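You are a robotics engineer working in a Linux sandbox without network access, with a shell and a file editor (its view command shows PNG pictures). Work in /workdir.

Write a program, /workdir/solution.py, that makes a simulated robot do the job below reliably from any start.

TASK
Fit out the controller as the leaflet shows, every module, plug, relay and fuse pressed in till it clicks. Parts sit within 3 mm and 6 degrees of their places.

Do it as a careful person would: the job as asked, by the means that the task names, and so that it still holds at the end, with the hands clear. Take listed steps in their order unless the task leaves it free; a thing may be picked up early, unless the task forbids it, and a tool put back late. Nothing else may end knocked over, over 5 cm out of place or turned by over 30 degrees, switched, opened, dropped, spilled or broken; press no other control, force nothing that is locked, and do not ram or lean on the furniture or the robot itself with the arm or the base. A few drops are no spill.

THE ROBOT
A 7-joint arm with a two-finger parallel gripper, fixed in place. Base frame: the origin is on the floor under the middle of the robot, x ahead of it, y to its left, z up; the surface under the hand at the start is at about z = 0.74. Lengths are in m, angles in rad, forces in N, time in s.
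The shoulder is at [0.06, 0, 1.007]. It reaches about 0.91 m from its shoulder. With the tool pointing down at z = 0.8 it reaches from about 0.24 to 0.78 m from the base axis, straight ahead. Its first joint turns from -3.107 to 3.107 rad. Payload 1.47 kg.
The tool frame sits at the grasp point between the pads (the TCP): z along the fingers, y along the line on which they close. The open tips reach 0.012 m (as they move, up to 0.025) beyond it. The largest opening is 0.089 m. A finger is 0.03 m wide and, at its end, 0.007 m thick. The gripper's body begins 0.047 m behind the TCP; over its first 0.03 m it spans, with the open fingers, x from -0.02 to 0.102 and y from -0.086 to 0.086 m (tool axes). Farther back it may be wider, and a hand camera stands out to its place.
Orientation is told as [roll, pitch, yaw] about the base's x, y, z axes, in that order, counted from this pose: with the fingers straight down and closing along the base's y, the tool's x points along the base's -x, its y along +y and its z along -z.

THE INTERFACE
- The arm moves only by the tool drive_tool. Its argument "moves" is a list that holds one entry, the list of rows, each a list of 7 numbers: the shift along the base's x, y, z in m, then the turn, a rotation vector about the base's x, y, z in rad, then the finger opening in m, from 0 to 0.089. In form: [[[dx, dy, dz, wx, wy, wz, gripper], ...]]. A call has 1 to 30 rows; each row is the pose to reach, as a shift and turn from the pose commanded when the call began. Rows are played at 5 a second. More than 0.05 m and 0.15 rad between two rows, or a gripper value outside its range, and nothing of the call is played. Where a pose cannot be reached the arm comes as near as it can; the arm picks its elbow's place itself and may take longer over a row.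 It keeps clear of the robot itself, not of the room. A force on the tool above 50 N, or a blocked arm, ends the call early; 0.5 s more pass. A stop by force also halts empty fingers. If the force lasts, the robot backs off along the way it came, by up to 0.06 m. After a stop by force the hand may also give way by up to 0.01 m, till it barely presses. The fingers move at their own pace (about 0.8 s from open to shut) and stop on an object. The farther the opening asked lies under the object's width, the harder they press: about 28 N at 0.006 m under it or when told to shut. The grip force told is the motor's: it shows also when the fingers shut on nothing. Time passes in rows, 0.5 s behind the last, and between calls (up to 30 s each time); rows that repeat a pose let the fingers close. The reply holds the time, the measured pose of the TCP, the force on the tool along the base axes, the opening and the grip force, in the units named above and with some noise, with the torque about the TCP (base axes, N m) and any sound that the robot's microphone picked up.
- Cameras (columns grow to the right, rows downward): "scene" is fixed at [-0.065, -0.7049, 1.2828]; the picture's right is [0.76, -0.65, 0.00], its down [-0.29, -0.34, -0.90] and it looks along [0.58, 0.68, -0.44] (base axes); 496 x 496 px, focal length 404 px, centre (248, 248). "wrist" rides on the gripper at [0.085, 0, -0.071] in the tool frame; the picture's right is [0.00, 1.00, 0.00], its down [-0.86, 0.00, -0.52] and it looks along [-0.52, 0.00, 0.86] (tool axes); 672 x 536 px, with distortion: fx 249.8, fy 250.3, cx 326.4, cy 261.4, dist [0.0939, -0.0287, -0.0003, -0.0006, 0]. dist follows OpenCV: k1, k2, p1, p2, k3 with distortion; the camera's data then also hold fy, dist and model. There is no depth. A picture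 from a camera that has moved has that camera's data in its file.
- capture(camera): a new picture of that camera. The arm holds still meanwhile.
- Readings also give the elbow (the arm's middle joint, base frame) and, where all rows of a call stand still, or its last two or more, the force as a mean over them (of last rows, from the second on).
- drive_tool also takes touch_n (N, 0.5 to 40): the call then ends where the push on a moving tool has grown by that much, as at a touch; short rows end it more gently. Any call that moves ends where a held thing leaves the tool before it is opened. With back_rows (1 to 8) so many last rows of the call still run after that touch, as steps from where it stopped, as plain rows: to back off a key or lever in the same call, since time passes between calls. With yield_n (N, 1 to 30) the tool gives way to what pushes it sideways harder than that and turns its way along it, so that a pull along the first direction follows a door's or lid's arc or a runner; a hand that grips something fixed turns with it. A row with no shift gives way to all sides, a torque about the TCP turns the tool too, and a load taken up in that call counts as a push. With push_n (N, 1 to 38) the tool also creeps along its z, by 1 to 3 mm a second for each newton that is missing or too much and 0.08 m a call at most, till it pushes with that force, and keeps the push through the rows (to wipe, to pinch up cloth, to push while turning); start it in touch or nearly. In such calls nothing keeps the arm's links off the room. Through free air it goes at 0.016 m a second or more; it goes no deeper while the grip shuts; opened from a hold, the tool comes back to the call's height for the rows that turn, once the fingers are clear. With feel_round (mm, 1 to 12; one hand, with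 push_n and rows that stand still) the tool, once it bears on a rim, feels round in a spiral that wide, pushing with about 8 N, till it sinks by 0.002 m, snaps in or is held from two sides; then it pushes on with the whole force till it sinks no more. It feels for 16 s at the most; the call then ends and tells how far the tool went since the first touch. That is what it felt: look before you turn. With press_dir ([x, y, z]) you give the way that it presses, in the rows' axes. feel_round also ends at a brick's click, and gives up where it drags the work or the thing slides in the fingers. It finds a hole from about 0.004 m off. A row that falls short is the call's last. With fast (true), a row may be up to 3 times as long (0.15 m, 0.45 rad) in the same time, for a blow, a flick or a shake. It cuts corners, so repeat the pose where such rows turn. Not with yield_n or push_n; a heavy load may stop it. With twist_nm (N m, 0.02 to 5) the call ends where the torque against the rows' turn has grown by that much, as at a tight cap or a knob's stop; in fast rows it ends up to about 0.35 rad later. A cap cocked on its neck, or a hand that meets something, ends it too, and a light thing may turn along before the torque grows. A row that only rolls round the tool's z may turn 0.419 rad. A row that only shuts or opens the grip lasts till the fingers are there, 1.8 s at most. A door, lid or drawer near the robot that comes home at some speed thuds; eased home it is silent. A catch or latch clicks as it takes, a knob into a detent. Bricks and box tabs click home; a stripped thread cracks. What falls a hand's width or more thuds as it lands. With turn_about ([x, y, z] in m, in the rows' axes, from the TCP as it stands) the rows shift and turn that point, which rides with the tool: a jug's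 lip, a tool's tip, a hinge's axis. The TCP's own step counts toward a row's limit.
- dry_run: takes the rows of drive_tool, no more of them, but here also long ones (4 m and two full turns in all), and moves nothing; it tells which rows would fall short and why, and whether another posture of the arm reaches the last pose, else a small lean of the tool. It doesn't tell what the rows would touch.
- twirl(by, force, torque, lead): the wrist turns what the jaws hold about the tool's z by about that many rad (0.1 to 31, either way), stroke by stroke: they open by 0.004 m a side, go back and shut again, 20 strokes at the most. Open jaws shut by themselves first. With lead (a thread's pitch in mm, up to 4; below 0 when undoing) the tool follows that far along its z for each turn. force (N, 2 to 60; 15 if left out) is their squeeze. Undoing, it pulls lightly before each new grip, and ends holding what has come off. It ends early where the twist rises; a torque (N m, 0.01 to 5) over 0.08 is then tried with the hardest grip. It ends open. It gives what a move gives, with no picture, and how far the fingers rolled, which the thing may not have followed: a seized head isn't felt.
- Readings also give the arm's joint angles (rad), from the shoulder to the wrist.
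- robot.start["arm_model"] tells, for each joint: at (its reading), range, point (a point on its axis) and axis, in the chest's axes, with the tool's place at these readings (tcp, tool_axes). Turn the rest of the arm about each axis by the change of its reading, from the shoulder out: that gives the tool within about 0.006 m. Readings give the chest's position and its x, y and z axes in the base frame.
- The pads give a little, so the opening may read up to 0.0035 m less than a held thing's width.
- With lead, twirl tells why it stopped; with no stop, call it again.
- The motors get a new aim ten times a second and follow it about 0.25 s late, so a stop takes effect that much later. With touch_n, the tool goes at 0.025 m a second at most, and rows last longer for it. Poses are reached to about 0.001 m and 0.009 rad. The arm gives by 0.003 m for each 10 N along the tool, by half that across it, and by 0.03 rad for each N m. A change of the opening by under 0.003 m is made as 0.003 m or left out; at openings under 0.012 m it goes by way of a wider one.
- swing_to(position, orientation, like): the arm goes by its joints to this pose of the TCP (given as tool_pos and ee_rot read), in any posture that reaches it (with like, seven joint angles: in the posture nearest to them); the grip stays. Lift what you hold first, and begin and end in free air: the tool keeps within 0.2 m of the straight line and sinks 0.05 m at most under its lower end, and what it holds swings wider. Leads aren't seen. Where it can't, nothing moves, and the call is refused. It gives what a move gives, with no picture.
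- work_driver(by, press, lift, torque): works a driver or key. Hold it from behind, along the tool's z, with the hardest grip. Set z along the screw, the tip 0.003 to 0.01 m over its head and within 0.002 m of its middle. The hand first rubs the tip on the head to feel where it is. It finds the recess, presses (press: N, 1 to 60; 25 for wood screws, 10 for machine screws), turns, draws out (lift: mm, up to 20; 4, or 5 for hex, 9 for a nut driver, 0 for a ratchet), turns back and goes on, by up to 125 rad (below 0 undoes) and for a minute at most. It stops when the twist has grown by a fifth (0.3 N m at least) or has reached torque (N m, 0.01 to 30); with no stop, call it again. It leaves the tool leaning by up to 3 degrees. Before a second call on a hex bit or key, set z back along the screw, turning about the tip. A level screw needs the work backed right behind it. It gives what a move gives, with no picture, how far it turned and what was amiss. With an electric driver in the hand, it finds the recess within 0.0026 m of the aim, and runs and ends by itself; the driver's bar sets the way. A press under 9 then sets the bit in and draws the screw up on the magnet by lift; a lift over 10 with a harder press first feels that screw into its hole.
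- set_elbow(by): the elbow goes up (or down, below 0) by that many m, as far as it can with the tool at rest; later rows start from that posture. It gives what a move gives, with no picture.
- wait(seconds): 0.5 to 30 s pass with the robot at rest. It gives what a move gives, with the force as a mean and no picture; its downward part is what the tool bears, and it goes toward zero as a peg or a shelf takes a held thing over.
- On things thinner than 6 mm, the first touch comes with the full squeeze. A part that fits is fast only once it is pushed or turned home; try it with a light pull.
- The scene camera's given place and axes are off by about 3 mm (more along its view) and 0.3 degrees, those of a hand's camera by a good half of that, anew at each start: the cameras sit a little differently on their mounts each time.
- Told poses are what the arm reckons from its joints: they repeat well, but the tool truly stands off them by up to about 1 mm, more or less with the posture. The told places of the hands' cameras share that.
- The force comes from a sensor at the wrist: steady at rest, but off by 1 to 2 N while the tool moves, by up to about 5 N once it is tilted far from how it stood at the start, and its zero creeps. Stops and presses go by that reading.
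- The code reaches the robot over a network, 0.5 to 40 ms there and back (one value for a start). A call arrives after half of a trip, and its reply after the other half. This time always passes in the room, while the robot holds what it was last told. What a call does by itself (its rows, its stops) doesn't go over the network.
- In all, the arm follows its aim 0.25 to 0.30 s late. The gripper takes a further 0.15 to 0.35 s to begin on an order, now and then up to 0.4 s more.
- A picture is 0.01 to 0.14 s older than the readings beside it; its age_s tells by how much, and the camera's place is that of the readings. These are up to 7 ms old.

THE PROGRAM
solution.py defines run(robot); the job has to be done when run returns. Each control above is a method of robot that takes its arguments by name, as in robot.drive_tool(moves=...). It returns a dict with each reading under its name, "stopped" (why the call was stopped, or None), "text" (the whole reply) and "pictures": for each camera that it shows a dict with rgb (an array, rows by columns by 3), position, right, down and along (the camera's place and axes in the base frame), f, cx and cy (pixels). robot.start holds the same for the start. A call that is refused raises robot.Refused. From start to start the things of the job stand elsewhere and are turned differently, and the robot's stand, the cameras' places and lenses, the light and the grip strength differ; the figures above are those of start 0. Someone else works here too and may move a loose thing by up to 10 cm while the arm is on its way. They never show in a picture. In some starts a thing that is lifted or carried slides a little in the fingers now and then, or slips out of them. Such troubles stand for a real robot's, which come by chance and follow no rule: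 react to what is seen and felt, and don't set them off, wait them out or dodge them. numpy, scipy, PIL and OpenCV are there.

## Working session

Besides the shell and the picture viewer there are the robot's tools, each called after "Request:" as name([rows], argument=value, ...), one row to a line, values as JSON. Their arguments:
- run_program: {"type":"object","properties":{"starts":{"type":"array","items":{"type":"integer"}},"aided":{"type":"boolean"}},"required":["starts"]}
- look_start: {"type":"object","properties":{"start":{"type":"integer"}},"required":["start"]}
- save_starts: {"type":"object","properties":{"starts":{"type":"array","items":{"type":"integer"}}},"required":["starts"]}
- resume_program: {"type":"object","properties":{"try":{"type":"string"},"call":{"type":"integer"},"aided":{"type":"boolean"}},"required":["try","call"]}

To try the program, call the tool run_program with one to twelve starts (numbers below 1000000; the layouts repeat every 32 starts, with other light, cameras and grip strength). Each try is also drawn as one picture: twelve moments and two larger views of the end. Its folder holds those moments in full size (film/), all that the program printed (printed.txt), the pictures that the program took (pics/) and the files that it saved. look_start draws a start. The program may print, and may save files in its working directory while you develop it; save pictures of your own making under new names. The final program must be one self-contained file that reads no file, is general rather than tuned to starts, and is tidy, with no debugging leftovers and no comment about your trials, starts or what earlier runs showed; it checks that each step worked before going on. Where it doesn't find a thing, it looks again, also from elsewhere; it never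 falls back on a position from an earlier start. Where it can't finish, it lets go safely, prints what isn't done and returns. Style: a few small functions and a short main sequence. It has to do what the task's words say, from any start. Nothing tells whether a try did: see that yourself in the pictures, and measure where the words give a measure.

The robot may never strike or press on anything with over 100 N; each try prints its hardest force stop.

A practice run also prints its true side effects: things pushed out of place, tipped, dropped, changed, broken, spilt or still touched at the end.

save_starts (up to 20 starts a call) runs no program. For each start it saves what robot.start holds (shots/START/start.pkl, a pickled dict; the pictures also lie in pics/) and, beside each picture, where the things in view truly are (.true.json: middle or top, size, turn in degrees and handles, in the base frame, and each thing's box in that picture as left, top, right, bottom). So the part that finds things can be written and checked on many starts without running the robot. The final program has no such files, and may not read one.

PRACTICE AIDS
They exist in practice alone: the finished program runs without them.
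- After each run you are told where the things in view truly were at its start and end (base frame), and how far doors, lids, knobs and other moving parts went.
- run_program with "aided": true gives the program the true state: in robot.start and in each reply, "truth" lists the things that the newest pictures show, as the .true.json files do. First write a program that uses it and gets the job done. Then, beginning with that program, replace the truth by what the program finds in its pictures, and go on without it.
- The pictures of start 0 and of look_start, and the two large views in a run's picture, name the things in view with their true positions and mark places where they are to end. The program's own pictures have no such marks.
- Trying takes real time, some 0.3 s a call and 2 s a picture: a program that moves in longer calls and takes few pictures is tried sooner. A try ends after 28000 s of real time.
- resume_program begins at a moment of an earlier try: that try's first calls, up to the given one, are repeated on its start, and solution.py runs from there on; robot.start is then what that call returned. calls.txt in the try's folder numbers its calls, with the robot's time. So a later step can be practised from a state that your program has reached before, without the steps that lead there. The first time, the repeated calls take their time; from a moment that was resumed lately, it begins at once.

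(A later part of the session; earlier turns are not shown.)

```bash
cd /workdir && cat src/20_arm.py src/30_vision.py
```

```text
# ---------------------------------------------------------------- the hand and the arm

OPEN = 0.089
LEVEL = np.diag([-1.0, 1.0, -1.0])
CAMERA = np.array([0.085, 0.0, -0.071])
SHOULDER = np.array([0.06, 0.0, 1.007])
REACH = 0.638
PUSH = 25
PALM = [span((-22, -52, -80), (22, 52, -47)), span((-38, -52, -160), (38, 52, -80))]
WRIST = [span((-61, -25, -120), (-30, 25, -69)), span((-48, -48, -290), (48, 48, -160)), span((72, -20, -102), (116, 20, -57)),
         span((72, -20, -60), (103, 20, -47)), span((35, -11, -128), (83, 11, -82))]


def attitude(yaw, pitch):
    """Tool axes with the camera ahead along yaw and the fingers leaning ahead by pitch."""
    return Rotation.from_euler("ZY", [yaw, -pitch]).as_matrix() @ np.diag([1.0, -1.0, -1.0])


def tip_length(gap):
    """How far the fingertips reach beyond the TCP; they swing on links."""
    return np.sqrt(0.055 ** 2 - (gap / 2 - 0.009) ** 2) - 0.030


def finger_boxes(gap):
    y, tip = gap / 2 / MM, tip_length(gap) / MM
    pieces = [(15.5, 7, tip - 42, tip), (9.5, 13.5, tip - 45, tip - 12),
              (16, 18, tip - 58, tip - 40), (12, 32, tip - 72, tip - 53), (9, 53.5 - y / 4, -85, tip - 59 - y / 4)]
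    return [span((-x, side * y, top), (x, side * (y + thick), end))
            for x, thick, top, end in pieces for side in (-1, 1)]


def hand_boxes(gap):
    return finger_boxes(gap) + PALM + WRIST


def stretch(tools):
    """The distance from the shoulder to the wrist; the arm is straight at 0.649."""
    flange = tools[..., :3, 3] - 0.247 * tools[..., :3, 2] - SHOULDER
    along = (flange * tools[..., :3, 2]).sum(-1)
    return np.hypot(along, np.sqrt((flange ** 2).sum(-1) - along ** 2) - 0.076)


def twist(tools):
    """How far the hand is turned from having its camera on the far side."""
    bearing = heading(tools[..., :3, 3] - 0.247 * tools[..., :3, 2] - SHOULDER)
    return wrapped(bearing - heading(tools[..., :3, 1]) - np.pi / 2)


class Kinematics:
    """The arm's joints, as told at the start."""

    def __init__(self, start):
        model, chest = start["arm_model"], np.array(start["chest position"])
        self.at, self.range = np.array(model["at"]), np.array(model["range"])
        self.points, self.axes = np.array(model["point"]) + chest, unit(np.array(model["axis"]))
        self.tool = pose(np.array(model["tcp"]) + chest,
                         Rotation.from_matrix(np.transpose(model["tool_axes"])).as_matrix())

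    def forward(self, joints):
        """The tool's pose and its Jacobian."""
        spins = turn(self.axes * (joints - self.at)[:, None])
        links = pose(self.points - (spins @ self.points[..., None])[..., 0], spins)
        frames = np.array(list(itertools.accumulate(links, np.matmul)))
        tool = frames[-1] @ self.tool
        axes = (frames[:, :3, :3] @ self.axes[..., None])[..., 0]
        levers = tool[:3, 3] - apply(frames, self.points[:, None])[:, 0]
        return tool, np.vstack([np.cross(axes, levers).T, axes.T])

    def solve(self, goal, joints=None):
        """Joints for a tool pose, near those given or else with the elbow up; None if there are none."""
        if stretch(goal) > REACH + 0.005:
            return None
        margin = 0.15 if joints is None else 0.03
        if joints is None:
            bearing = heading(goal[:3, 3] - 0.247 * goal[:3, 2] - SHOULDER)
            joints = np.array([bearing, 0.2, 0, 1.6, 0, 1.2, twist(goal)])
        ease = np.array([1, 1, 0.3, 1, 0.6, 1, 1])
        for _ in range(60):
            tool, jacobian = self.forward(joints)
            error = np.r_[goal[:3, 3] - tool[:3, 3], turn_between(tool, goal)]
            if np.abs(error).max() < 3e-4:
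                inside = (joints > self.range[:, 0] + margin) & (joints < self.range[:, 1] - margin)
                return joints if inside.all() else None
            jacobian = jacobian * ease
            step = ease * (jacobian.T @ np.linalg.solve(jacobian @ jacobian.T + 1e-4 * np.eye(6), error))
            joints = joints + step * min(1, 0.3 / np.abs(step).max())
        return None

    def sweep(self, first, last):
        """The tool's poses along a swing between two sets of joints."""
        count = int(np.abs(last - first)[:6].max() / 0.025 + abs(last - first)[6] / 0.1) + 2
        return np.array([self.forward(joints)[0] for joints in np.linspace(first, last, count)])


class Arm:
    """Moves the tool to poses of the base frame and keeps the newest readings."""

    def __init__(self, robot):
        self.robot, self.kinematics = robot, Kinematics(robot.start)
        self.opening, self.snaps = min(OPEN, robot.start["finger_gap"]), 0
        self.note(robot.start)
        self.aim = self.tool

    def note(self, reply):
        self.tool = pose(reply["tool_pos"], Rotation.from_euler("xyz", reply["ee_rot"]).as_matrix() @ LEVEL)
        self.joints, self.force = np.array(reply["joint angles"]), np.array(reply["force"])
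        self.gap, self.stopped = reply["finger_gap"], reply["stopped"]
        self.snaps += any(line.startswith("heard") and ("snap" in line or "click" in line)
                          for line in reply["text"].splitlines())

    def play(self, rows, **options):
        rows = [[float(value) for value in row] + [self.opening] for row in rows]
        self.note(self.robot.drive_tool(moves=[rows], **options))

    def settle(self, goal, slack=0.003):
        distance, angle = apart(self.tool, goal)
        arrived = distance < slack and angle < 10 * slack and not self.stopped
        self.aim = goal if arrived else self.tool
        return arrived

    def drive(self, goal, **options):
        """Go straight to a pose; tell whether the tool got there."""
        for _ in range(2):
            way = np.r_[goal[:3, 3] - self.tool[:3, 3], turn_between(self.aim, goal)]
            count = int(max(length(way[:3]) / 0.03, length(way[3:]) / 0.12)) + 1
            self.play([way * k / count for k in range(1, count + 1)] + [way], **options)
            if self.settle(goal) or self.stopped:
                break
        return self.aim is goal

    def swing(self, goal, joints):
        """Go to a pose by the joints; tell whether the tool got there."""
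        angles = Rotation.from_matrix(goal[:3, :3] @ LEVEL).as_euler("xyz")
        self.note(self.robot.swing_to(position=goal[:3, 3].tolist(), orientation=angles.tolist(), like=joints.tolist()))
        return self.settle(goal, 0.025)

    def set_fingers(self, opening):
        self.opening = float(np.clip(opening, 0, OPEN))
        self.play([np.zeros(6)])

    def rest(self):
        self.note(self.robot.wait(seconds=0.5))

    def press(self, slant=0.0, **options):
        """Bear down firmly, then ease off; a slant towards the base offsets the way in which the arm gives."""
        way = (-UP - slant * unit(self.tool[:3, 3] * (1, 1, 0))).tolist()
        self.play([np.zeros(6)] * 8, push_n=PUSH, press_dir=way, **options)
        if self.force[2] > 6:
            self.play([np.zeros(6)] * 5, push_n=2, press_dir=way)
        self.aim = self.tool


# ---------------------------------------------------------------- pictures

TABLE_TINT = np.array([1.045, 1.0, 0.9], np.float32)
HUES = {"red": (3, 11, 0.35), "orange": (20, 10, 0.42), "brown": (18, 12, 0.3), "yellow": (45, 11, 0.4),
        "green": (128, 30, 0.28), "teal": (178, 18, 0.28), "blue": (219, 15, 0.35), "purple": (268, 22, 0.28),
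        "pink": (340, 14, 0.25), "coil": (18, 11, 0.4)}


def ramp(values, low, high):
    return np.clip((values - low) / (high - low), 0, 1)


def blur(image, sigma):
    return cv2.GaussianBlur(image, (0, 0), sigma)


def sample(image, pixels):
    """The image's values at pixel positions, 0 outside it."""
    flat = pixels.reshape(-1, 2).astype(np.float32)
    padded = np.resize(flat, (len(flat) // 1024 + 1, 1024, 2))
    values = cv2.remap(image, padded, None, cv2.INTER_LINEAR)
    return values.reshape((-1,) + image.shape[2:])[:len(flat)].reshape(pixels.shape[:-1] + image.shape[2:])


def told_pose(picture):
    axes = Rotation.from_matrix(np.transpose([picture["right"], picture["down"], picture["along"]]))
    return pose(picture["position"], axes.as_matrix())


class Eye:
    """The wrist camera: how it sits on its mount, and the table's colour in its pictures."""

    def __init__(self, picture, tool):
        self.lens = np.array([[picture["f"], 0, picture["cx"]], [0, picture["fy"], picture["cy"]], [0, 0, 1]])
        self.distortion, self.shape = np.array(picture["dist"], float), picture["rgb"].shape[:2]
        self.coarse = grid(np.arange(0.5, self.shape[0], 2), np.arange(0.5, self.shape[1], 2))[:, ::-1]
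        plane = cv2.undistortPoints(self.coarse[:, None].copy(), self.lens, self.distortion)[:, 0]
        self.rays = unit(np.c_[plane, np.ones(len(plane))])
        self.to_tool, self.mount, self.table = inverse(told_pose(picture)) @ tool, pose(), None

    def project(self, points):
        """Pixels of points given in the camera's frame."""
        depth = np.maximum(points[..., 2], 1e-3)
        x, y = points[..., 0] / depth, points[..., 1] / depth
        k1, k2, p1, p2, k3 = self.distortion
        r2 = np.minimum(x * x + y * y, 3.0)
        gain = 1 + r2 * (k1 + r2 * (k2 + r2 * k3)) + 2 * (p1 * y + p2 * x) * (r2 < 3)
        return np.stack([self.lens[0, 0] * (x * gain + p2 * r2) + self.lens[0, 2],
                         self.lens[1, 1] * (y * gain + p1 * r2) + self.lens[1, 2]], -1)

    def spread(self, coarse):
        """A picture-sized map from values on the coarse rays."""
        return cv2.resize(coarse.astype(np.float32).reshape(self.shape[0] // 2, -1), self.shape[::-1])


class View:
    """One picture, with the maps that are drawn from it."""

    def __init__(self, eye, picture, gap):
        self.eye, self.rgb, self.told = eye, picture["rgb"], told_pose(picture)
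        self.tool = self.told @ eye.to_tool
        self.hand = placed(self.tool, finger_boxes(gap) + PALM)

    @property
    def image(self):
        return self.rgb.astype(np.float32)

    @property
    def camera(self):
        return self.told @ self.eye.mount

    def project(self, points):
        return self.eye.project(apply(inverse(self.camera), points))

    def covered(self, boxes, margin=0.002):
        """The pixels on which any of these boxes show."""
        far = apply(self.camera, self.eye.rays)
        return self.eye.spread(hidden(self.camera[:3, 3], far, [Box(b.pose, b.half + margin) for b in boxes]))

    @cached_property
    def open(self):
        """The pixels that the hand leaves free."""
        return 1 - self.covered(self.hand)

    @cached_property
    def on_table(self):
        rays = self.eye.rays @ self.camera[:3, :3].T
        hits = self.camera[:3, 3] + rays * (TABLE - self.camera[2, 3]) / np.minimum(rays[:, 2:], -1e-3)
        return self.eye.spread((np.abs(hits[:, 0] - 0.62) < 0.39) & (np.abs(hits[:, 1] + 0.01) < 0.61))

    @cached_property
    def tones(self):
        """Hue, saturation, brightness against the table nearby, and how much bluer than the table."""
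        image = blur(self.image, 0.8) / self.eye.table
        logs = np.log(image + 0.04)
        blueness = logs[..., 2] - (logs[..., 0] + logs[..., 1]) / 2
        bare = (np.abs(blueness) < 0.06) * (np.abs(logs[..., 0] - logs[..., 1]) < 0.05) * self.open * self.on_table
        total, count = (blur(cv2.resize(m, None, fx=1 / 8, fy=1 / 8, interpolation=cv2.INTER_AREA), 6)
                        for m in (bare * image[..., 1], bare))
        light = cv2.resize((total + 0.008) / (count + 0.01), self.eye.shape[::-1])
        hue, saturation, value = cv2.split(cv2.cvtColor(image * TABLE_TINT, cv2.COLOR_RGB2HSV))
        return hue, saturation, value / light, blueness

    def colour(self, name):
        """For each pixel, from -1 to 1, how surely it has that colour."""
        return (colour_evidence(name, *self.tones) * self.open).astype(np.float32)

    @cached_property
    def gold(self):
        """How much each pixel looks like a thin, warm stripe."""
        image = self.image / self.eye.table * TABLE_TINT
        warmth = np.sqrt(np.maximum(image[..., :2].mean(-1) - image[..., 2], 0) + 0.02)
        return cv2.morphologyEx(warmth, cv2.MORPH_TOPHAT, np.ones((17, 17))) * self.open

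    @cached_property
    def slopes(self):
        """The picture's structure tensor, scaled so that faint and strong edges weigh much alike."""
        image = blur(np.sqrt(self.image + 4), 0.7)
        dx, dy = (cv2.Sobel(image, cv2.CV_32F, *order, scale=1 / 8) for order in ((1, 0), (0, 1)))
        tensor = np.stack([(dx * dx).sum(-1), 2 * (dx * dy).sum(-1), (dy * dy).sum(-1)], -1)
        strength = np.sqrt(tensor[..., 0] + tensor[..., 2])
        peak = blur(cv2.dilate(strength, np.ones((5, 5))), 1.2)
        tensor /= (peak + 2 * np.median(strength) + 0.12)[..., None] ** 2
        return np.dstack([tensor, np.ones_like(peak)])


def colour_evidence(name, hue, saturation, value, blueness):
    neutral = ramp(blueness, 0.04, 0.09) * ramp(saturation, 0.32, 0.22)
    if name == "white":
        bright = blur(cv2.dilate(value, np.ones((3, 3))), 1)
        return neutral * (1 + ramp(bright, 0.5, 0.9)) - 1
    if name == "paper":
        return (2 * ramp(blueness, 0.03, 0.08) - 1) * ramp(saturation, 0.5, 0.35)
    if name == "print":
        pale = np.log(value * (1 - saturation) + 0.05)
        return 1.5 * blur(ramp(cv2.morphologyEx(pale, cv2.MORPH_TOPHAT, np.ones((9, 9))), 0.15, 0.4), 2) - 0.2
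    if name == "grey":
        against = np.maximum(ramp(saturation, 0.25, 0.4), ramp(value, 0.7, 0.9) * (1 - neutral))
        return neutral * ramp(value, 1.1, 0.9) * ramp(value, 0.3, 0.55) - against
    if name == "black":
        dark = ramp(value, 0.6, 0.35) * ramp(saturation * value, 0.16, 0.09)
        return np.maximum(2 * dark, 1.4 * neutral * ramp(value, 0.95, 0.75)) - 1
    if name == "amber":
        tinted = ramp(saturation, 0.25, 0.4) * ramp(np.abs(hue - 38), 28, 18)
        return 0.5 * np.maximum(tinted, 0.5 * ramp(value, 0.7, 0.4)) - 0.5 * ramp(value, 0.75, 0.95) * (1 - tinted)
    middle, width, least = HUES[name]
    match = ramp(np.abs((hue - middle + 180) % 360 - 180), width + 3, width - 3)
    match *= ramp(saturation, least - 0.08, least + 0.08)
    if name == "coil":
        return 2.5 * match * ramp(value, 0.12, 0.3) - 0.3
    if name in ("orange", "brown"):
        match *= ramp(value, 0.3, 0.6) if name == "orange" else ramp(value, 1.1, 0.8)
    return (match - (1 - match) * (1 - 0.7 * neutral)) * ramp(value, 0.08, 0.25)
```

```bash
cd /workdir && cat src/35_fit.py src/40_plan.py
```

```text
# ---------------------------------------------------------------- fitting poses to pictures

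FACES = [turn(np.array(vector) * np.pi / 2) for vector in
         [(0, 0, 0), (1, 0, 0), (-1, 0, 0), (0, 1, 0), (0, -1, 0), (2, 0, 0)]]
NEUTRAL = ("white", "grey", "black", "amber")


def skin_points(kind):
    """Points spread over a part's faces, their normals scaled by their share, and their colours."""
    step, points, normals = np.sqrt(kind.size @ np.roll(kind.size, 1)) / 10, [], []
    for axis, side in itertools.product(range(3), (-1, 1)):
        counts = np.maximum(np.round(kind.size / step), 1)
        ticks = [(np.arange(n) + 0.5) / n - 0.5 for n in counts]
        ticks[axis] = [side / 2]
        face = grid(*ticks) * kind.size
        points.append(face)
        normals.append(np.tile(np.eye(3)[axis] * side / kind.size[axis] / len(face), (len(face), 1)))
    points, normals = np.vstack(points), np.vstack(normals)
    colours = np.full(len(points), kind.colour, object)
    for colour, box in kind.marks:
        colours[outside(points, box) < 0.05 * MM] = colour
    points[colours == "coil", 1] *= 0.35
    return points, normals * 4 / np.abs(normals).sum(), colours


def hull_points(box):
    """Points that lie 1 mm under a box's faces."""
    ticks = grid(*[np.linspace(-1, 1, int(half / 0.002) + 1) for half in box.half])
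    return apply(box.pose, ticks[np.abs(ticks).max(1) == 1] * (box.half - MM))


def edge_points(kind):
    """Points on the edges of a part and of its marks, with tangents and the normals of the faces that meet."""
    step, rows = kind.size.sum() / 30, []
    for k, box in enumerate([Box(pose(), kind.size / 2 - 0.3 * MM)] + [box for _, box in kind.marks]):
        for axis, first, second in itertools.product(range(3), (-1, 1), (-1, 1)):
            along, one, two = np.eye(3)[axis], np.eye(3)[axis - 1] * first, np.eye(3)[axis - 2] * second
            count = round(2 * box.half[axis] / step / (1 if k == 0 else 1.5))
            for share in (np.arange(count) + 0.5) / count * 2 - 1:
                point = box.pose[:3, 3] + (along * share + one + two) * box.half
                excess = np.abs(point) - kind.size / 2
                host = np.sign(point) * (excess == excess.max())
                if k == 0 or excess.max() > 0.05 * MM:
                    rows.append((point, along, one, two) if k == 0 else (point, along, unit(host), unit(host)))
    return np.transpose(rows, (1, 0, 2))


def facing(local, points, normals):
    """How squarely faces turn to the camera, for each pose of a part in the camera's frame."""
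    eyes = -(local[:, None, :3, 3] @ local[:, :3, :3])[:, 0]
    return (eyes @ normals.T - (points * normals).sum(1)) / length(eyes)[:, None]


def colour_votes(kind, frames, view, maps):
    """For each pose, how far the colours agree with it, and how much of the part could be seen."""
    local, votes = inverse(view.camera) @ frames, np.zeros((len(frames), 2))
    for colour, image in maps.items():
        points, normals = (values[kind.skin[2] == colour] for values in kind.skin[:2])
        weights = np.maximum(facing(local, points, normals), 0)
        votes += (weights[:, None] @ sample(image, view.eye.project(apply(local, points))))[:, 0]
    return votes


def edge_votes(kind, frames, view, blockers):
    """For each pose, how well the picture's edges lie on the part's, and how many could be seen."""
    free = ~hidden(view.camera[:3, 3], apply(frames[0], kind.outline[0]), blockers)
    points, tangents, ones, twos = kind.outline[:, free]
    local = inverse(view.camera) @ frames
    squarely = np.maximum(facing(local, points, ones), facing(local, points, twos))
    weights = ramp(squarely, 0.15, 0.35) / (0.4 * len(free))
    expected = np.where((ones == twos).all(1), 0.25, 0.5)
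    moments = np.cross(local[:, :3, 3:], local[:, :3, :3], axis=1)
    x, y = np.swapaxes(local[:, :2, :3] @ np.cross(points, tangents).T + moments[:, :2] @ tangents.T, 0, 1)
    xx, xy, yy, inside = np.moveaxis(sample(view.slopes, view.eye.project(apply(local, points))), -1, 0)
    strength = np.sqrt(np.abs(xx * x * x + xy * x * y + yy * y * y) / (x * x + y * y + 1e-12))
    return np.stack([(weights * (2 * strength - expected * inside)).sum(1), (weights * inside).sum(1)], -1)


def climb(score, frame, spread, count=100, rounds=8, stiffness=0.0):
    """The best pose near a frame, by breeding trials within a spread of shifts and turns in its axes."""
    steps = RANDOM.normal(size=(count, 6)) * (np.arange(count) > 0)[:, None]
    for _ in range(rounds):
        frames = frame @ pose(steps[:, :3] * spread[:3], turn(steps[:, 3:] * spread[3:]))
        values = score(frames) - stiffness * (steps ** 2 * (spread > 0)).sum(1)
        order = np.argsort(-values)[:count // 7]
        a, b, c = steps[order[RANDOM.integers(len(order), size=(3, count - len(order)))]]
        mixed = a + (b - c) * RANDOM.uniform(0.1, 0.8, (len(a), 1)) * RANDOM.uniform(0.5, 1.5, a.shape)
        steps = np.vstack([steps[order], mixed])
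    return values[order[0]], frames[order[0]]


def freedom(axis, shift, spin):
    """The spread of a part that is flat against something across one of its axes."""
    held = np.eye(3)[axis]
    return np.r_[shift * (1 - held), spin * held]


def resting(kind, spot, axes):
    """The pose of a part that lies on the table at a spot with those axes."""
    corners = np.vstack([apply(box.pose, grid(*np.outer(box.half, (-1, 1)))) for box in kind.bulk])
    return pose((spot[0], spot[1], TABLE - (corners @ axes[2]).min()), axes)


class Match:
    """Tells how well poses of a part agree with some pictures, given what else stands there."""

    def __init__(self, kind, views, parts, board=(), leaflet=()):
        self.kind, self.views, self.solids = kind, views, list(parts) + list(board) + list(leaflet)
        self.parts, self.board, self.leaflet, self.used, self.cache = parts, board, leaflet, views, {}

    def maps(self, view):
        """For each of the part's colours, the evidence that nothing else explains, and where there is any."""
        if view not in self.cache:
            free = view.open * (1 - view.covered(self.parts, MM))
            own = view.on_table * (1 - 0.6 * view.covered(self.leaflet))
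            plain = np.minimum(own, 1 - 0.6 * view.covered(self.board[:2], 5 * MM))
            self.cache[view] = {
                name: np.dstack([np.minimum(view.colour(name), plain if name in NEUTRAL else own) * free, free])
                for name in set(self.kind.skin[2]) - {None}}
        return self.cache[view]

    def focus(self, spot, most=4):
        """Keep to the pictures that show a spot best."""
        worth = [sample(view.open, view.project(spot + grid(*[(-0.015, 0.015)] * 3))).mean() ** 2
                 / length(view.camera[:3, 3] - spot) for view in self.views]
        self.used = [self.views[k] for k in np.argsort(worth)[::-1][:most] if worth[k] > 0.1]
        self.corner, ticks = np.r_[spot[:2] - 0.1, TABLE], np.arange(200) * MM
        ground = self.corner + grid(ticks, ticks, [0])
        self.relief = np.float32(10 - 10 * first_hits(ground.mean(0) + UP * 10, ground, self.solids)).reshape(200, 200).T

    def drop(self, frames):
        """Poses near the spot in focus, moved up or down until the part rests on what is under it."""
        points = apply(frames, self.kind.hull) - self.corner
        return raised(frames, MM - (points[..., 2] - sample(self.relief, points[..., :2] / MM)).min(-1)[..., None])

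    def colours(self, frames):
        return sum((colour_votes(self.kind, frames, view, self.maps(view)) for view in self.used), np.zeros((len(frames), 2)))

    def edges(self, frames):
        return sum((edge_votes(self.kind, frames, view, view.hand + self.solids) for view in self.used), np.zeros((len(frames), 2)))

    def both(self, frames):
        return (self.colours(frames) + self.edges(frames))[:, 0]

    def quality(self, frame):
        """From 0 to about 1: how well a pose fits by its colours and by its edges."""
        return np.array([votes[0, 0] / (votes[0, 1] + 0.1)
                         for votes in (self.colours(frame[None]), self.edges(frame[None]))])

    def worth(self, frame):
        return np.sqrt(np.prod(np.maximum(self.quality(frame), 0)))

    def refine(self, frame):
        """The best pose close to one at which the part is thought to lie."""
        axis = np.abs(frame[2, :3]).argmax()
        spread = freedom(axis, 0.002, 0.06) + np.eye(6)[axis] * 0.4 * MM
        if abs(frame[2, axis]) < 0.999:
            spread = np.repeat([0.0015, 0.04], 3)
        frame = climb(self.both, frame, spread, 84, 8, 0.004)[1]
        return climb(lambda frames: self.edges(frames)[:, 0], frame, spread / 3, 56, 6, 0.004)[1]


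def likely_spots(match, region):
    """The places in a region at which the pictures show most of a part's colours, off the board and on it."""
    kind, pixels = match.kind, [view.project(region) for view in match.views]
    on_board = outside(region * (1, 1, 0) + UP * TABLE, match.board[0]) < 0.02
    for name in ("white", "coil", "amber", "black") if kind is RELAY else (kind.colour,):
        evidence, count = sum(sample(blur(np.maximum(match.maps(view)[name], -0.3), 220 * kind.size.min()), at)
                              for view, at in zip(match.views, pixels)).T
        votes = evidence / (count + 1) - (region[:, 2] - TABLE)
        for zone in (~on_board, on_board) * 3:
            best = np.argmax(votes * zone)
            if votes[best] * zone[best] > 0:
                yield region[best]
                votes[length((region - region[best])[:, :2]) < 0.6 * kind.size.max() + 0.005] = -9


def settled_at(match, spot, tilt):
    """The best of the ways in which a part could rest near a spot, flat or with some tilt: (value, pose)."""
    kind, effort, rough, fine = match.kind, 2 if tilt else 1, [], []

    def search(votes, frame, shift, spin, tilt, count):
        upward = np.abs(frame[2, :3]).argmax()
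        spread = freedom(upward, shift, spin) + np.r_[0, 0, 0, 1 - np.eye(3)[upward]] * tilt
        value, frame = climb(lambda frames: votes(match.drop(frames)), frame, spread, count * effort, 7 * effort)
        return value, match.drop(frame)

    for face in FACES:
        rough.append(search(lambda frames: match.colours(frames)[:, 0], pose(spot, face), 0.2 * kind.size.max(), 2.0, tilt, 126))
    rough.sort(key=lambda entry: -entry[0])
    for value, frame in rough[:4]:
        if value >= rough[0][0] - 0.25 * abs(rough[0][0]):
            for half in np.eye(4, 3) * np.pi if tilt else (0 * UP, frame[2, :3] * np.pi):
                value, twin = search(match.both, frame @ pose(axes=turn(half)), 0.0015, 0.08, tilt / 5, 56)
                fine.append((value + 0.03 * abs(value) * (twin[2, 2] > 0.5), twin))
    return max(fine, key=lambda entry: entry[0])


def find_part(match, region, guess=None):
    """How well and at what pose the pictures best show a part in a region."""
    found = [(0, None, None)]
    for spot in likely_spots(match, region):
        match.focus(spot)
        frame = settled_at(match, spot, 0)[1]
        found.append((match.worth(frame), frame, spot))
        if found[-1][0] > 0.48 and clearance(frame[None], match.kind.bulk, match.solids)[0] > 0.003:
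            return found[-1][:2]
    for _, _, spot in sorted(found[1:], key=lambda entry: -entry[0])[:2]:
        match.focus(spot)
        frame = match.refine(settled_at(match, spot, 0.5)[1])
        found.append((match.worth(frame) - 0.03, frame, spot))
    if guess is not None:
        match.focus(guess[:3, 3])
        frame = match.refine(guess)
        found.append((match.worth(frame) - 0.03, frame, None))
    return max(found, key=lambda entry: entry[0])[:2]


def find_held(match, frame, axis):
    """The pose in the hand of a part that the fingers have just shut on; None if it is not where it was."""
    tool, shifts = match.views[0].tool, np.arange(-100, 101) * 0.25 * MM
    held = inverse(tool) @ frame
    square = turn(np.cross(held[:3, axis] * np.sign(held[1, axis]), (0, 1, 0)))
    held = pose(held[:3, 3] * (1, 0, 1), square @ held[:3, :3])
    frames = pose(np.outer(shifts, unit(np.cross(UP, tool[:3, 1])))) @ tool @ held
    best = np.argmax(match.both(frames) - 0.12 * np.tanh(np.abs(shifts) / 0.003))
    return inverse(tool) @ frames[best] if abs(shifts[best]) < 0.005 else None


def follow_slide(kind, held, axis, before, now):
    """The pose in the hand at which a part looks as it did in an earlier picture."""
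    frame = before.tool @ held
    points = np.clip(RANDOM.uniform(-0.62, 0.62, (6000, 3)), -0.5, 0.5) * kind.size
    points = points[~hidden(before.camera[:3, 3], apply(frame, points * 1.01), before.hand + placed(frame, kind.bulk))]
    looks = sample(before.slopes, before.project(apply(frame, points)))
    points, looks = points[looks[:, 3] == 1], looks[looks[:, 3] == 1, :3] * (1, 0.5, 1)

    def likeness(frames):
        seen = sample(now.slopes, now.project(apply(now.tool @ frames, points)))[..., :3] * (1, 0.5, 1)
        return 2 * (seen * looks).sum((1, 2)) / ((seen ** 2).sum((1, 2)) + (looks ** 2).sum())

    def both(frames):
        return likeness(frames) + match.both(now.tool @ frames)

    spread = freedom(axis, 1.2 * MM + 3 * MM * np.abs(frame[2, :3]), 0.025) + np.eye(6)[axis] * 0.15 * MM
    value, near = climb(likeness, held, spread, 280, 12, 0.012)
    if value > 0.6:
        return near
    match, lower = Match(kind, [now], []), inverse(before.tool) @ raised(frame, -0.008)
    value, far = climb(both, lower, spread * np.repeat([2, 6], 3), 560, 16, 0.01)
    return far if value > both(near[None])[0] + 0.2 else near


def find_board(view):
    """The pose at which the board's rows of contacts lie best on the picture's, and how well they do."""
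    rows = np.vstack([row[[0, len(row) // 2, -1]] for row in CONTACTS])
    points = np.stack([rows + (0, side, 0) for side in (0, -0.012, 0.012)])

    def score(frames, image):
        on, left, right = np.moveaxis(sample(image, view.project(apply(frames[:, None], points))), 1, 0)
        return np.tanh((on - np.maximum(left, right)) / 0.1).mean(1)

    x, y, yaw = grid(np.arange(0.45, 0.85, 0.012), np.arange(-0.2, 0.2, 0.005), np.arange(-8, 9) * 0.05).T
    frames = pose(np.c_[x, y, np.full(len(x), TABLE)], turn(np.outer(yaw, UP)))
    soft, sharp = blur(view.gold, 3), blur(view.gold, 1.5)
    values = np.concatenate([score(batch, soft) for batch in np.array_split(frames, 20)])
    return max((climb(lambda frames: score(frames, sharp), frame, freedom(2, 0.004, 0.02))
                for frame in frames[np.argsort(-values)[:5]]), key=lambda entry: entry[0])


def sight_contacts(view, board):
    """For each row of contacts that a picture shows in full: its middle on the board, and its pixel."""
    blockers, step = view.hand + placed(board, BOARD[2:]), 0.2 * MM
    for row in CONTACTS:
        middle, reach = row.mean(0), row[-1, 0] - row[:, 0].mean() + 4 * MM
        ends = apply(board, row[[0, -1]] + grid((-MM, MM), (-5 * MM, 5 * MM), [0])[:, None]).reshape(-1, 3)
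        if hidden(view.camera[:3, 3], ends, blockers).any() or sample(view.open, view.project(ends)).min() < 1:
            continue
        along, across = np.arange(-reach - 7 * MM, reach + 7 * MM, step), np.arange(-70, 71) * step
        patch = sample(view.gold, view.project(apply(board, middle + grid(along, across, [0]))))
        stripes = np.outer(np.abs(along[:, None] + middle[0] - row[:, 0]).min(1) < MM, np.abs(across) < 4.5 * MM)
        scores = cv2.matchTemplate(patch.reshape(stripes.shape), blur(stripes.astype(np.float32), 3)[35:-35, 35:-35],
                                   cv2.TM_CCOEFF_NORMED)
        if scores.max() > 0.65 and length(view.camera[:3, 3] - ends[0]) < 0.26:
            shift = (np.array(np.unravel_index(scores.argmax(), scores.shape)) - 35) * step
            yield middle, view.project(apply(board, (middle + np.r_[shift, 0])[None]))[0]


def calibrate(eye, views, board):
    """Fit the board's pose and the camera's mount together to the contacts. Returns the board's pose."""
    sightings = [(view, *sighting) for view in views for sighting in sight_contacts(view, board)]
    if len(sightings) < 12:
        raise Trouble("the board's contacts are not seen well")
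    doubt = np.array([10, 10, 0.5, 30, 2, 2, 2, 4, 4, 4]) * MM

    def misfit(unknowns):
        change = unknowns * doubt
        eye.mount, frame = pose(change[4:7], turn(change[7:])), board @ pose(change[:3], turn(UP * change[3]))
        errors = [view.project(apply(frame, point[None]))[0] - pixel for view, point, pixel in sightings]
        return np.r_[np.ravel(errors) / 0.4, unknowns], frame

    best = least_squares(lambda unknowns: misfit(unknowns)[0], np.zeros(10), loss="cauchy", f_scale=2)
    return misfit(best.x)[1]


def find_leaflet(views, board):
    """The pose of the leaflet's foot at which its rim parts paper from table best, and how well it does."""
    rim = np.vstack([grid([0], np.linspace(-0.2, 0.2, 24), [0]), grid([0], (-0.21, 0.21), np.linspace(0.01, 0.2, 14))])
    inward = np.where(rim[:, 2:] == 0, UP, -np.sign(rim) * (0, 1, 0))
    masks = [view.open * (1 - view.covered(placed(board, BOARD))) for view in views]
    maps = [np.dstack([view.colour("paper") * mask, mask]) for view, mask in zip(views, masks)]

    def contrast(frames, step):
        points = apply((frames @ LEAN)[:, None], np.stack([rim + inward * step, rim - inward * step]))
        seen = np.array([sample(image, view.project(points)) for view, image in zip(views, maps)])
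        inner, outer = seen[:, :, 0], seen[:, :, 1]
        return (inner[..., 0] * outer[..., 1] - outer[..., 0] * inner[..., 1]).sum((0, 2)) / (2 * len(rim))

    offsets = grid(np.arange(0.07, 0.26, 0.01), np.arange(-0.2, 0.2, 0.01), [0], np.arange(-3, 4) * 0.07)
    frames = board @ pose(offsets[:, :3], turn(offsets[:, 3:] * UP))
    frame = frames[np.argmax(contrast(frames, 0.012))]
    for step in (0.006, 0.003):
        value, frame = climb(lambda frames: contrast(frames, step), frame, freedom(2, step, 4 * step))
    return value, frame
# ---------------------------------------------------------------- planning

Grips = namedtuple("Grips", "tools costs offsets")
Move = namedtuple("Move", "grip axis breadth goal")
Station = namedtuple("Station", "above pose joints")
PLAY = 0.0045
MARGIN = 0.014
WAYS_OUT = [(0, 0), (0.02, 0), (0.04, 0), (0.06, 0), (0.085, 0), (0.11, 0), (0.15, 0), (0.2, 0),
            (0.055, 0.04), (0.055, 0.08), (0.055, 0.13), (0, 0.04), (0, 0.1)]
SKEWS = np.vstack([np.outer((0, 1, -1, 2, -2, 3, -3), UP), [(0, -1, 0), (1, 0, 0), (-1, 0, 0)]]) * 0.2
HUBS = [(0.45, 0.21), (0.55, 0.21), (0.42, 0.3)]


def gripping_boxes(breadth, width):
    """The room that the hand needs to open round a breadth and to shut to a width."""
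    return hand_boxes(min(OPEN, breadth + 2 * PLAY)) + finger_boxes(width)[:2]


def grip_table(kind, axis):
    """Tool poses, in the part's frame, that hold it firmly with the fingers closing along an axis."""
    width = kind.size[axis]
    side, angle, deep, across = grid((-1, 1), np.arange(72) * np.pi / 36,
                                     np.r_[-32:-15:4, -14:9:2] * MM, np.arange(-24, 25, 4) * MM).T
    closing = np.outer(side, np.eye(3)[axis])
    along = np.outer(np.cos(angle), np.eye(3)[axis - 1]) + np.outer(np.sin(angle), np.eye(3)[axis - 2])
    axes = np.stack([np.cross(closing, along), closing, along], -1)
    tools = pose(along * (deep - tip_length(width))[:, None] + axes[..., 0] * across[:, None], axes)
    pad = apply(tools, grid(np.arange(-13.5, 14, 3), [0], -np.arange(1.5, 36, 3)) * MM + UP * tip_length(width))
    touching = (np.abs(pad) < kind.size / 2 - 0.5 * MM).all(-1)
    area = touching.sum(1) * 9.0
    middle = (pad * touching[..., None]).sum(1) / np.maximum(touching.sum(1), 1)[:, None]
    offsets = np.linalg.norm(middle[:, :2], axis=1)
    costs = -np.log(area + 1) + 60 * offsets + 15 * np.abs(across) + 0.8 * (axis != 1)
    keep = np.flatnonzero((area > 3 * kind.size.max() / MM) & (length(middle) < 0.028))
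    keep = keep[clearance(tools[keep], PALM, kind.bulk, 0.008) > 0.007]
    if kind.extras:
        keep = keep[clearance(tools[keep], finger_boxes(width + 2 * PLAY), kind.extras, 0.005) > 0.0035]
    return Grips(tools[keep], costs[keep], offsets[keep])


def usable_grips(kind, axis, places, pushing):
    """The grips along an axis that the arm can reach at all places, and their costs."""
    grips, costs, offsets = kind.grips[axis]
    keep = np.flatnonzero(offsets < (0.003 if pushing else 1))
    for place in places:
        keep = keep[grips[keep, :3, 2] @ place[2, :3] < -0.42]
    grips, costs = grips[keep], costs[keep]
    for place in places:
        tools = place @ grips
        far = np.maximum(stretch(tools), stretch(raised(tools, 0.06)))
        costs = costs + 1.5 * (1 + tools[:, 2, 2]) + 0.15 * twist(tools) ** 2 + 15 * np.maximum(far - 0.62, 0)
        costs[(far > REACH) | (np.abs(twist(tools)) > 2.8)] = np.inf
    order = np.argsort(costs)[:np.isfinite(costs).sum()]
    return grips[order], costs[order]


def best_grip(kind, start, goal, obstacles, kinematics, pushing=False, skew=(0, 0, 0)):
    """The best move that takes a part from one pose to another in a single hold, or None."""
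    found, askew = [], pose(axes=turn(skew @ start[:3, :3]))
    places, breadths = (start @ askew, goal @ askew), kind.size @ np.abs(askew[:3, :3])
    for axis in range(3):
        if max(abs(start[2, axis]), abs(goal[2, axis])) > 0.65 or breadths[axis] > OPEN - PLAY:
            continue
        grips, costs = usable_grips(kind, axis, places, pushing)
        hand = gripping_boxes(breadths[axis], kind.size[axis])
        for first in range(0, len(grips), 400):
            batch, cost = grips[first:first + 400], costs[first:first + 400]
            for place, height in itertools.product(places, (0, 0.02, 0.045)):
                room = clearance(raised(place @ batch, height), hand, obstacles, 0.005)
                batch, cost = batch[room > 0.0015], (cost + (height == 0) * 200 * (0.005 - room))[room > 0.0015]
            solved = (k for k in np.argsort(cost)[:6] if all(kinematics.solve(place @ batch[k]) is not None for place in places))
            best = next(solved, None)
            if best is not None:
                found.append((cost[best], Move(askew @ batch[best], axis, breadths[axis], goal)))
                break
    return min(found, key=lambda entry: entry[0])[1] if found else None


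def turns_needed(frame):
    """How many quarter turns would stand a part upright."""
    return int(round(np.arccos(np.clip(frame[2, 2], -1, 1)) / (np.pi / 2)))


def free_spots(obstacles):
    """A few places on the table with the most room around them, well within reach."""
    spots = grid(np.arange(0.38, 0.63, 0.02), np.arange(-0.46, 0.47, 0.02), [TABLE + 0.02])
    room = np.min([outside(spots, box) for box in obstacles if box is not ROOM[0]], 0)
    worth = np.minimum(room, 0.12) - 0.2 * np.abs(np.linalg.norm(spots[:, :2], axis=1) - 0.54)
    worth += RANDOM.uniform(0, 0.01, len(spots))
    chosen = []
    for _ in range(4):
        chosen.append(spots[worth.argmax()])
        worth[np.linalg.norm(spots - chosen[-1], axis=1) < 0.12] = -1
    return chosen


def plan_move(kind, start, seat, obstacles, kinematics):
    """The first move of the shortest series that brings a part to its seat, or None."""
    def first_move(frame, spare):
        if not spare:
            return best_grip(kind, frame, seat, obstacles, kinematics, True) if frame[2, 2] > 0.6 else None
        for k, rest in enumerate(rests):
            if turns_needed(rest) < spare and rest[2, :3] @ frame[2, :3] > -0.5:
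                move = best_grip(kind, frame, rest, obstacles, kinematics)
                if move and (k, spare) not in leads_on:
                    leads_on[k, spare] = bool(first_move(rest, spare - 1))
                if move and leads_on[k, spare]:
                    return move
        return None

    move, leads_on = first_move(start, 0), {}
    if move or not best_grip(kind, start, start, obstacles, kinematics):
        return move
    yaws, spots = sorted(np.arange(-5, 7) * np.pi / 6, key=abs), free_spots(obstacles)
    rests = [resting(kind, spot, turn(UP * (heading(spot) + yaw)) @ face)
             for face in FACES for yaw in yaws for spot in spots]
    rests = [rest for rest in rests if clearance(raised(rest, 0.02)[None], kind.bulk, obstacles)[0] > 0.015]
    return next(filter(None, (first_move(start, spare) for spare in (1, 2, 3))), None)


def plan_aside(kind, start, obstacles, kinematics):
    """A move that takes a part to a free spot, if need be with the fingers askew to it; or None."""
    upward = start[:3, np.abs(start[2, :3]).argmax()]
    level = Rotation.align_vectors([UP], [upward * np.sign(upward[2])])[0].as_matrix() @ start[:3, :3]
    rests = [resting(kind, spot, turn(UP * (heading(spot) - heading(start[:3, 3]))) @ level) for spot in free_spots(obstacles)]
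    sizes = [[Box(box.pose, np.maximum(box.half + margin * (box is not ROOM[0]), 0)) for box in obstacles]
             for margin in (4 * MM, 0, -2 * MM)]
    moves = (best_grip(kind, start, rest, boxes, kinematics, skew=skew * RANDOM.uniform(0.9, 1.1))
             for boxes in sizes for skew in SKEWS for rest in rests[:2])
    return next(filter(None, moves), None)


def plan_route(arm, goal, riding, obstacles, floor, detour):
    """The stations of the lowest clear way to above a goal, swinging over a floor; a detour takes a later choice."""
    kinematics, avoided = arm.kinematics, obstacles + [span((200, -900, 600), (1200, 900, floor / MM))]

    def clear(first, last):
        return clearance(kinematics.sweep(first.joints, last.joints), riding, avoided, MARGIN + MM).min() > MARGIN

    def stations(frame, like=None):
        rises, retreats = np.transpose(WAYS_OUT)
        aboves, back = raised(frame, rises[:, None]), UP - unit(frame[:3, 3] * (1, 1, 0))
        between, poses = (pose(np.outer(retreats * share, back)) @ aboves for share in (0.4, 1))
        free = (clearance(between, riding, obstacles) > 2 * MM) & (clearance(poses, riding, avoided) > MARGIN + 2 * MM)
        free &= stretch(aboves) < max(REACH + 5 * MM, stretch(arm.tool) + MM)
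        found = [Station(aboves[k], poses[k], kinematics.solve(poses[k], like)) for k in np.flatnonzero(free)]
        return [station for station in found if station.joints is not None]

    def hub(share, radius, height):
        bearing = (1 - share) * heading(arm.tool[:3, 3]) + share * heading(goal[:3, 3])
        frame = pose((radius * np.cos(bearing), radius * np.sin(bearing), TABLE + height), attitude(bearing, 0.15))
        return Station(frame, frame, kinematics.solve(frame))

    starts, ends = stations(arm.tool, arm.joints), stations(goal)
    pairs = sorted(itertools.product(starts, ends), key=lambda pair: pair[0].pose[2, 3] + pair[1].pose[2, 3])
    for pair in pairs[:0 if detour else 30]:
        if clear(*pair):
            return pair
    for shares, place in list(itertools.product(([0.5], [0, 1]), HUBS))[2 * max(detour - 1, 0):]:
        hubs = [hub(share, *place) for share in shares]
        first = next((start for start in starts if clear(start, hubs[0])), None)
        last = next((end for end in ends if clear(hubs[-1], end)), None)
        if first and last:
            return first, *hubs, last
    raise Trouble("there is no clear way")
```

```bash
cd /workdir && cat src/45_cell.py
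```

```text
# ---------------------------------------------------------------- what is known of the table

Hold = namedtuple("Hold", "part move held view")
SURE, DOUBTFUL, LOST, MISSING, HELD, SEATED = "sure", "doubtful", "lost", "missing", "held", "seated"
HINT = 0.18
EVERYWHERE = grid(np.arange(0.25, 0.93, 0.006), np.arange(-0.61, 0.6, 0.006), TABLE + np.array([0.012, 0.03, 0.05, 0.085]))
SURVEY = [(0.72, 0.2), (0.68, 0.38), (0.56, 0.4), (0.4, 0.36), (0.42, 0.15),
          (0.42, -0.17), (0.4, -0.38), (0.56, -0.42), (0.68, -0.42), (0.72, -0.24)]


class Part:
    """One part of the kit: its last known pose, how far that can be trusted, and the grabs that have missed it."""

    def __init__(self, kind):
        self.kind, self.pose, self.state, self.misses = kind, None, MISSING, 0


class Cell:
    """The arm, its camera and all that stands on the table."""

    def __init__(self, robot):
        self.robot, self.arm = robot, Arm(robot)
        self.eye = Eye(robot.start["pictures"]["wrist"], self.arm.tool)
        self.parts = [Part(kind) for kind in ORDER for _ in kind.seats]
        self.board, self.board_boxes, self.leaflet_boxes, self.hold = None, [], [], None

    def among(self, *states):
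        return [part for part in self.parts if part.state in states]

    def solids(self, *skipped):
        return [box for part in self.among(SURE, DOUBTFUL, SEATED) if part not in skipped
                for box in placed(part.pose, part.kind.bulk)]

    def obstacles(self, *skipped):
        return ROOM + self.board_boxes + self.leaflet_boxes + self.solids(*skipped)

    def match(self, part, views):
        return Match(part.kind, views, self.solids(part), self.board_boxes, self.leaflet_boxes)

    def check(self, arrived=True):
        """Make sure that a move arrived and that the hand still has what it had."""
        if self.hold and self.arm.gap < self.hold.part.kind.size[self.hold.move.axis] - 0.005:
            part, self.hold = self.hold.part, None
            part.pose, part.state = self.arm.tool, LOST
            raise Trouble("it slipped out of the fingers")
        if not arrived:
            raise Trouble("the hand did not get where it should")

    def travel(self, goal, opening=None, floor=TABLE):
        """Go to a tool pose, or to the lowest clear one above it, and change the opening on the way."""
        arm, hold = self.arm, self.hold
        riding = hand_boxes(arm.gap) + (placed(hold.held, hold.part.kind.bulk) if hold else hand_boxes(opening))
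        for detour in range(4):
            first, *others = plan_route(arm, goal, riding, self.obstacles(), floor, detour)
            for frame in (first.above, first.pose):
                self.check(apart(arm.tool, frame)[0] < 2 * MM or arm.drive(frame))
            if not hold and opening != arm.opening:
                arm.set_fingers(opening)
            try:
                for station in others:
                    self.check(arm.swing(station.pose, station.joints))
            except self.robot.Refused:
                continue
            arm.rest()
            return self.check(apart(arm.tool, station.above)[0] < 0.02 or arm.drive(station.above))
        raise Trouble("there is no clear way")

    def look(self):
        return View(self.eye, self.robot.capture(camera="wrist")["pictures"]["wrist"], self.arm.gap)

    def views_from(self, stands):
        """Pictures from those of some (camera place, yaw, pitch) that the arm can reach."""
        floor = TABLE + (0.13 if self.among(LOST) else 0.075)
        for place, yaw, pitch in stands:
            try:
                self.travel(pose(place, attitude(yaw, pitch)) @ pose(-CAMERA), OPEN, floor)
            except Trouble:
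                continue
            yield self.look()

    def views_round(self, spot, distance):
        """Three pictures of a spot from different sides."""
        ways = [(heading(spot) + yaw, pitch) for yaw, pitch in
                [(-0.9, 0.7), (0, -0.2), (0.9, 0.7), (0, 0.1), (0, 0.6), (-0.4, 0.9), (0.4, 0.9), (0, 1.1)]]
        stands = [(spot - distance * attitude(yaw, pitch - 0.28)[:, 2], yaw, pitch) for yaw, pitch in ways]
        return list(itertools.islice(self.views_from(stands), 3))

    def find_fixtures(self):
        """Find the leaflet and the board, and calibrate the camera on the board's contacts."""
        for y in (0, 0.1, -0.1):
            views = list(self.views_from([((0.57, y, 1.08), 0, 0.85), ((0.58, y, 1.06), 0, 0.3)]))
            self.eye.table = np.median(views[-1].image[views[-1].open * views[-1].on_table > 0.99], 0)
            board_worth, board = find_board(views[-1])
            leaflet_worth, leaflet = find_leaflet(views, board)
            if board_worth > 0.7 and leaflet_worth > 0.4:
                break
        else:
            raise Trouble("the controller and its leaflet are not to be seen")
        self.leaflet_boxes = placed(leaflet, LEAFLET)
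        stands = [(apply(board, np.array([(x, y, 0.195)]))[0], heading(board[:3, 0]) + yaw, 0.25) for x, y, yaw in
                  [(0.02, -0.09, 0), (0, -0.13, -0.7), (0, -0.02, 0.7), (0, 0.02, -0.7), (0, 0.13, 0.7), (-0.02, 0.09, 0)]]
        self.board = calibrate(self.eye, list(self.views_from(stands)), board)
        self.board_boxes = placed(self.board, BOARD)

    def confirm(self, part, views):
        """Bring a part's pose up to date from pictures, or note that it is no longer there."""
        match = self.match(part, views)
        match.focus(part.pose[:3, 3])
        if match.used and match.colours(part.pose[None])[0, 1] > 0.55 * len(match.used):
            frame = match.refine(part.pose)
            if match.quality(frame).sum() < 0.45:
                part.state = LOST
            else:
                part.pose = frame

    def review(self, views, spot, radius):
        """Check the loose parts round a spot against some pictures."""
        for part in self.among(SURE, DOUBTFUL):
            if length((part.pose[:3, 3] - spot)[:2]) < radius:
                self.confirm(part, views)

    def search(self, part, views, region, guess=None):
        """Take a part to be where some pictures show it best; tell how well they do."""
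        worth, frame = find_part(self.match(part, views), region, guess)
        if worth > HINT:
            backward = not part.kind.keyed and frame[:3, 0] @ self.board[:3, 0] < 0
            part.pose = frame @ pose(axes=turn(UP * np.pi * backward))
        part.state = DOUBTFUL if worth > 0.32 else MISSING
        return worth

    def survey(self):
        """Look over the whole table for the parts whose places are not known."""
        spots = np.array(SURVEY) + RANDOM.uniform(-0.02, 0.02, (len(SURVEY), 2))
        views = list(self.views_from([((x, y, 1.02), np.arctan2(y, x), 0.35) for x, y in spots]))
        if len(views) < 4:
            raise Trouble("the camera cannot be brought over the table")
        worth, leaflet = find_leaflet(views, self.board)
        if worth > 0.8:
            self.leaflet_boxes = placed(leaflet, LEAFLET)
        self.review(views, np.zeros(3), np.inf)
        for part in self.among(LOST, MISSING):
            worth = self.search(part, views, EVERYWHERE)
            if worth > 0.5 and part.pose[2, 2] > 0.999:
                part.state = SURE
            elif worth > HINT and part.state is MISSING:
                part.state = LOST

    def examine(self, part):
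        """Look for a part where it was last, from high up if it is lost and from close by otherwise."""
        doubtful = part.state is DOUBTFUL
        distance, radius = (0.19, 0.05) if doubtful else (0.3, 0.26)
        spot = part.pose[:3, 3] if doubtful else np.r_[part.pose[:2, 3], TABLE + 0.02]
        views, part.state = self.views_round(spot, distance), MISSING
        if views:
            self.search(part, views, EVERYWHERE[length((EVERYWHERE - spot)[:, :2]) < radius], part.pose if doubtful else None)
        if doubtful and part.state is DOUBTFUL:
            part.state = SURE
        self.review(views, spot, radius)

    def locate(self, kind):
        """The loose parts of a kind, once their places are sure and all else has been looked for."""
        wanted, surveys = [part for part in self.parts if part.kind is kind], 0
        for _ in range(40):
            unclear = self.among(LOST) + [part for part in wanted if part.state is DOUBTFUL]
            sure = [part for part in wanted if part.state is SURE]
            if unclear:
                self.examine(unclear[0])
            elif sure and (surveys or not self.among(MISSING)):
                return sure
            elif surveys < 2:
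                surveys += 1
                self.survey()
            else:
                break
        raise Trouble("it is nowhere to be seen")
```

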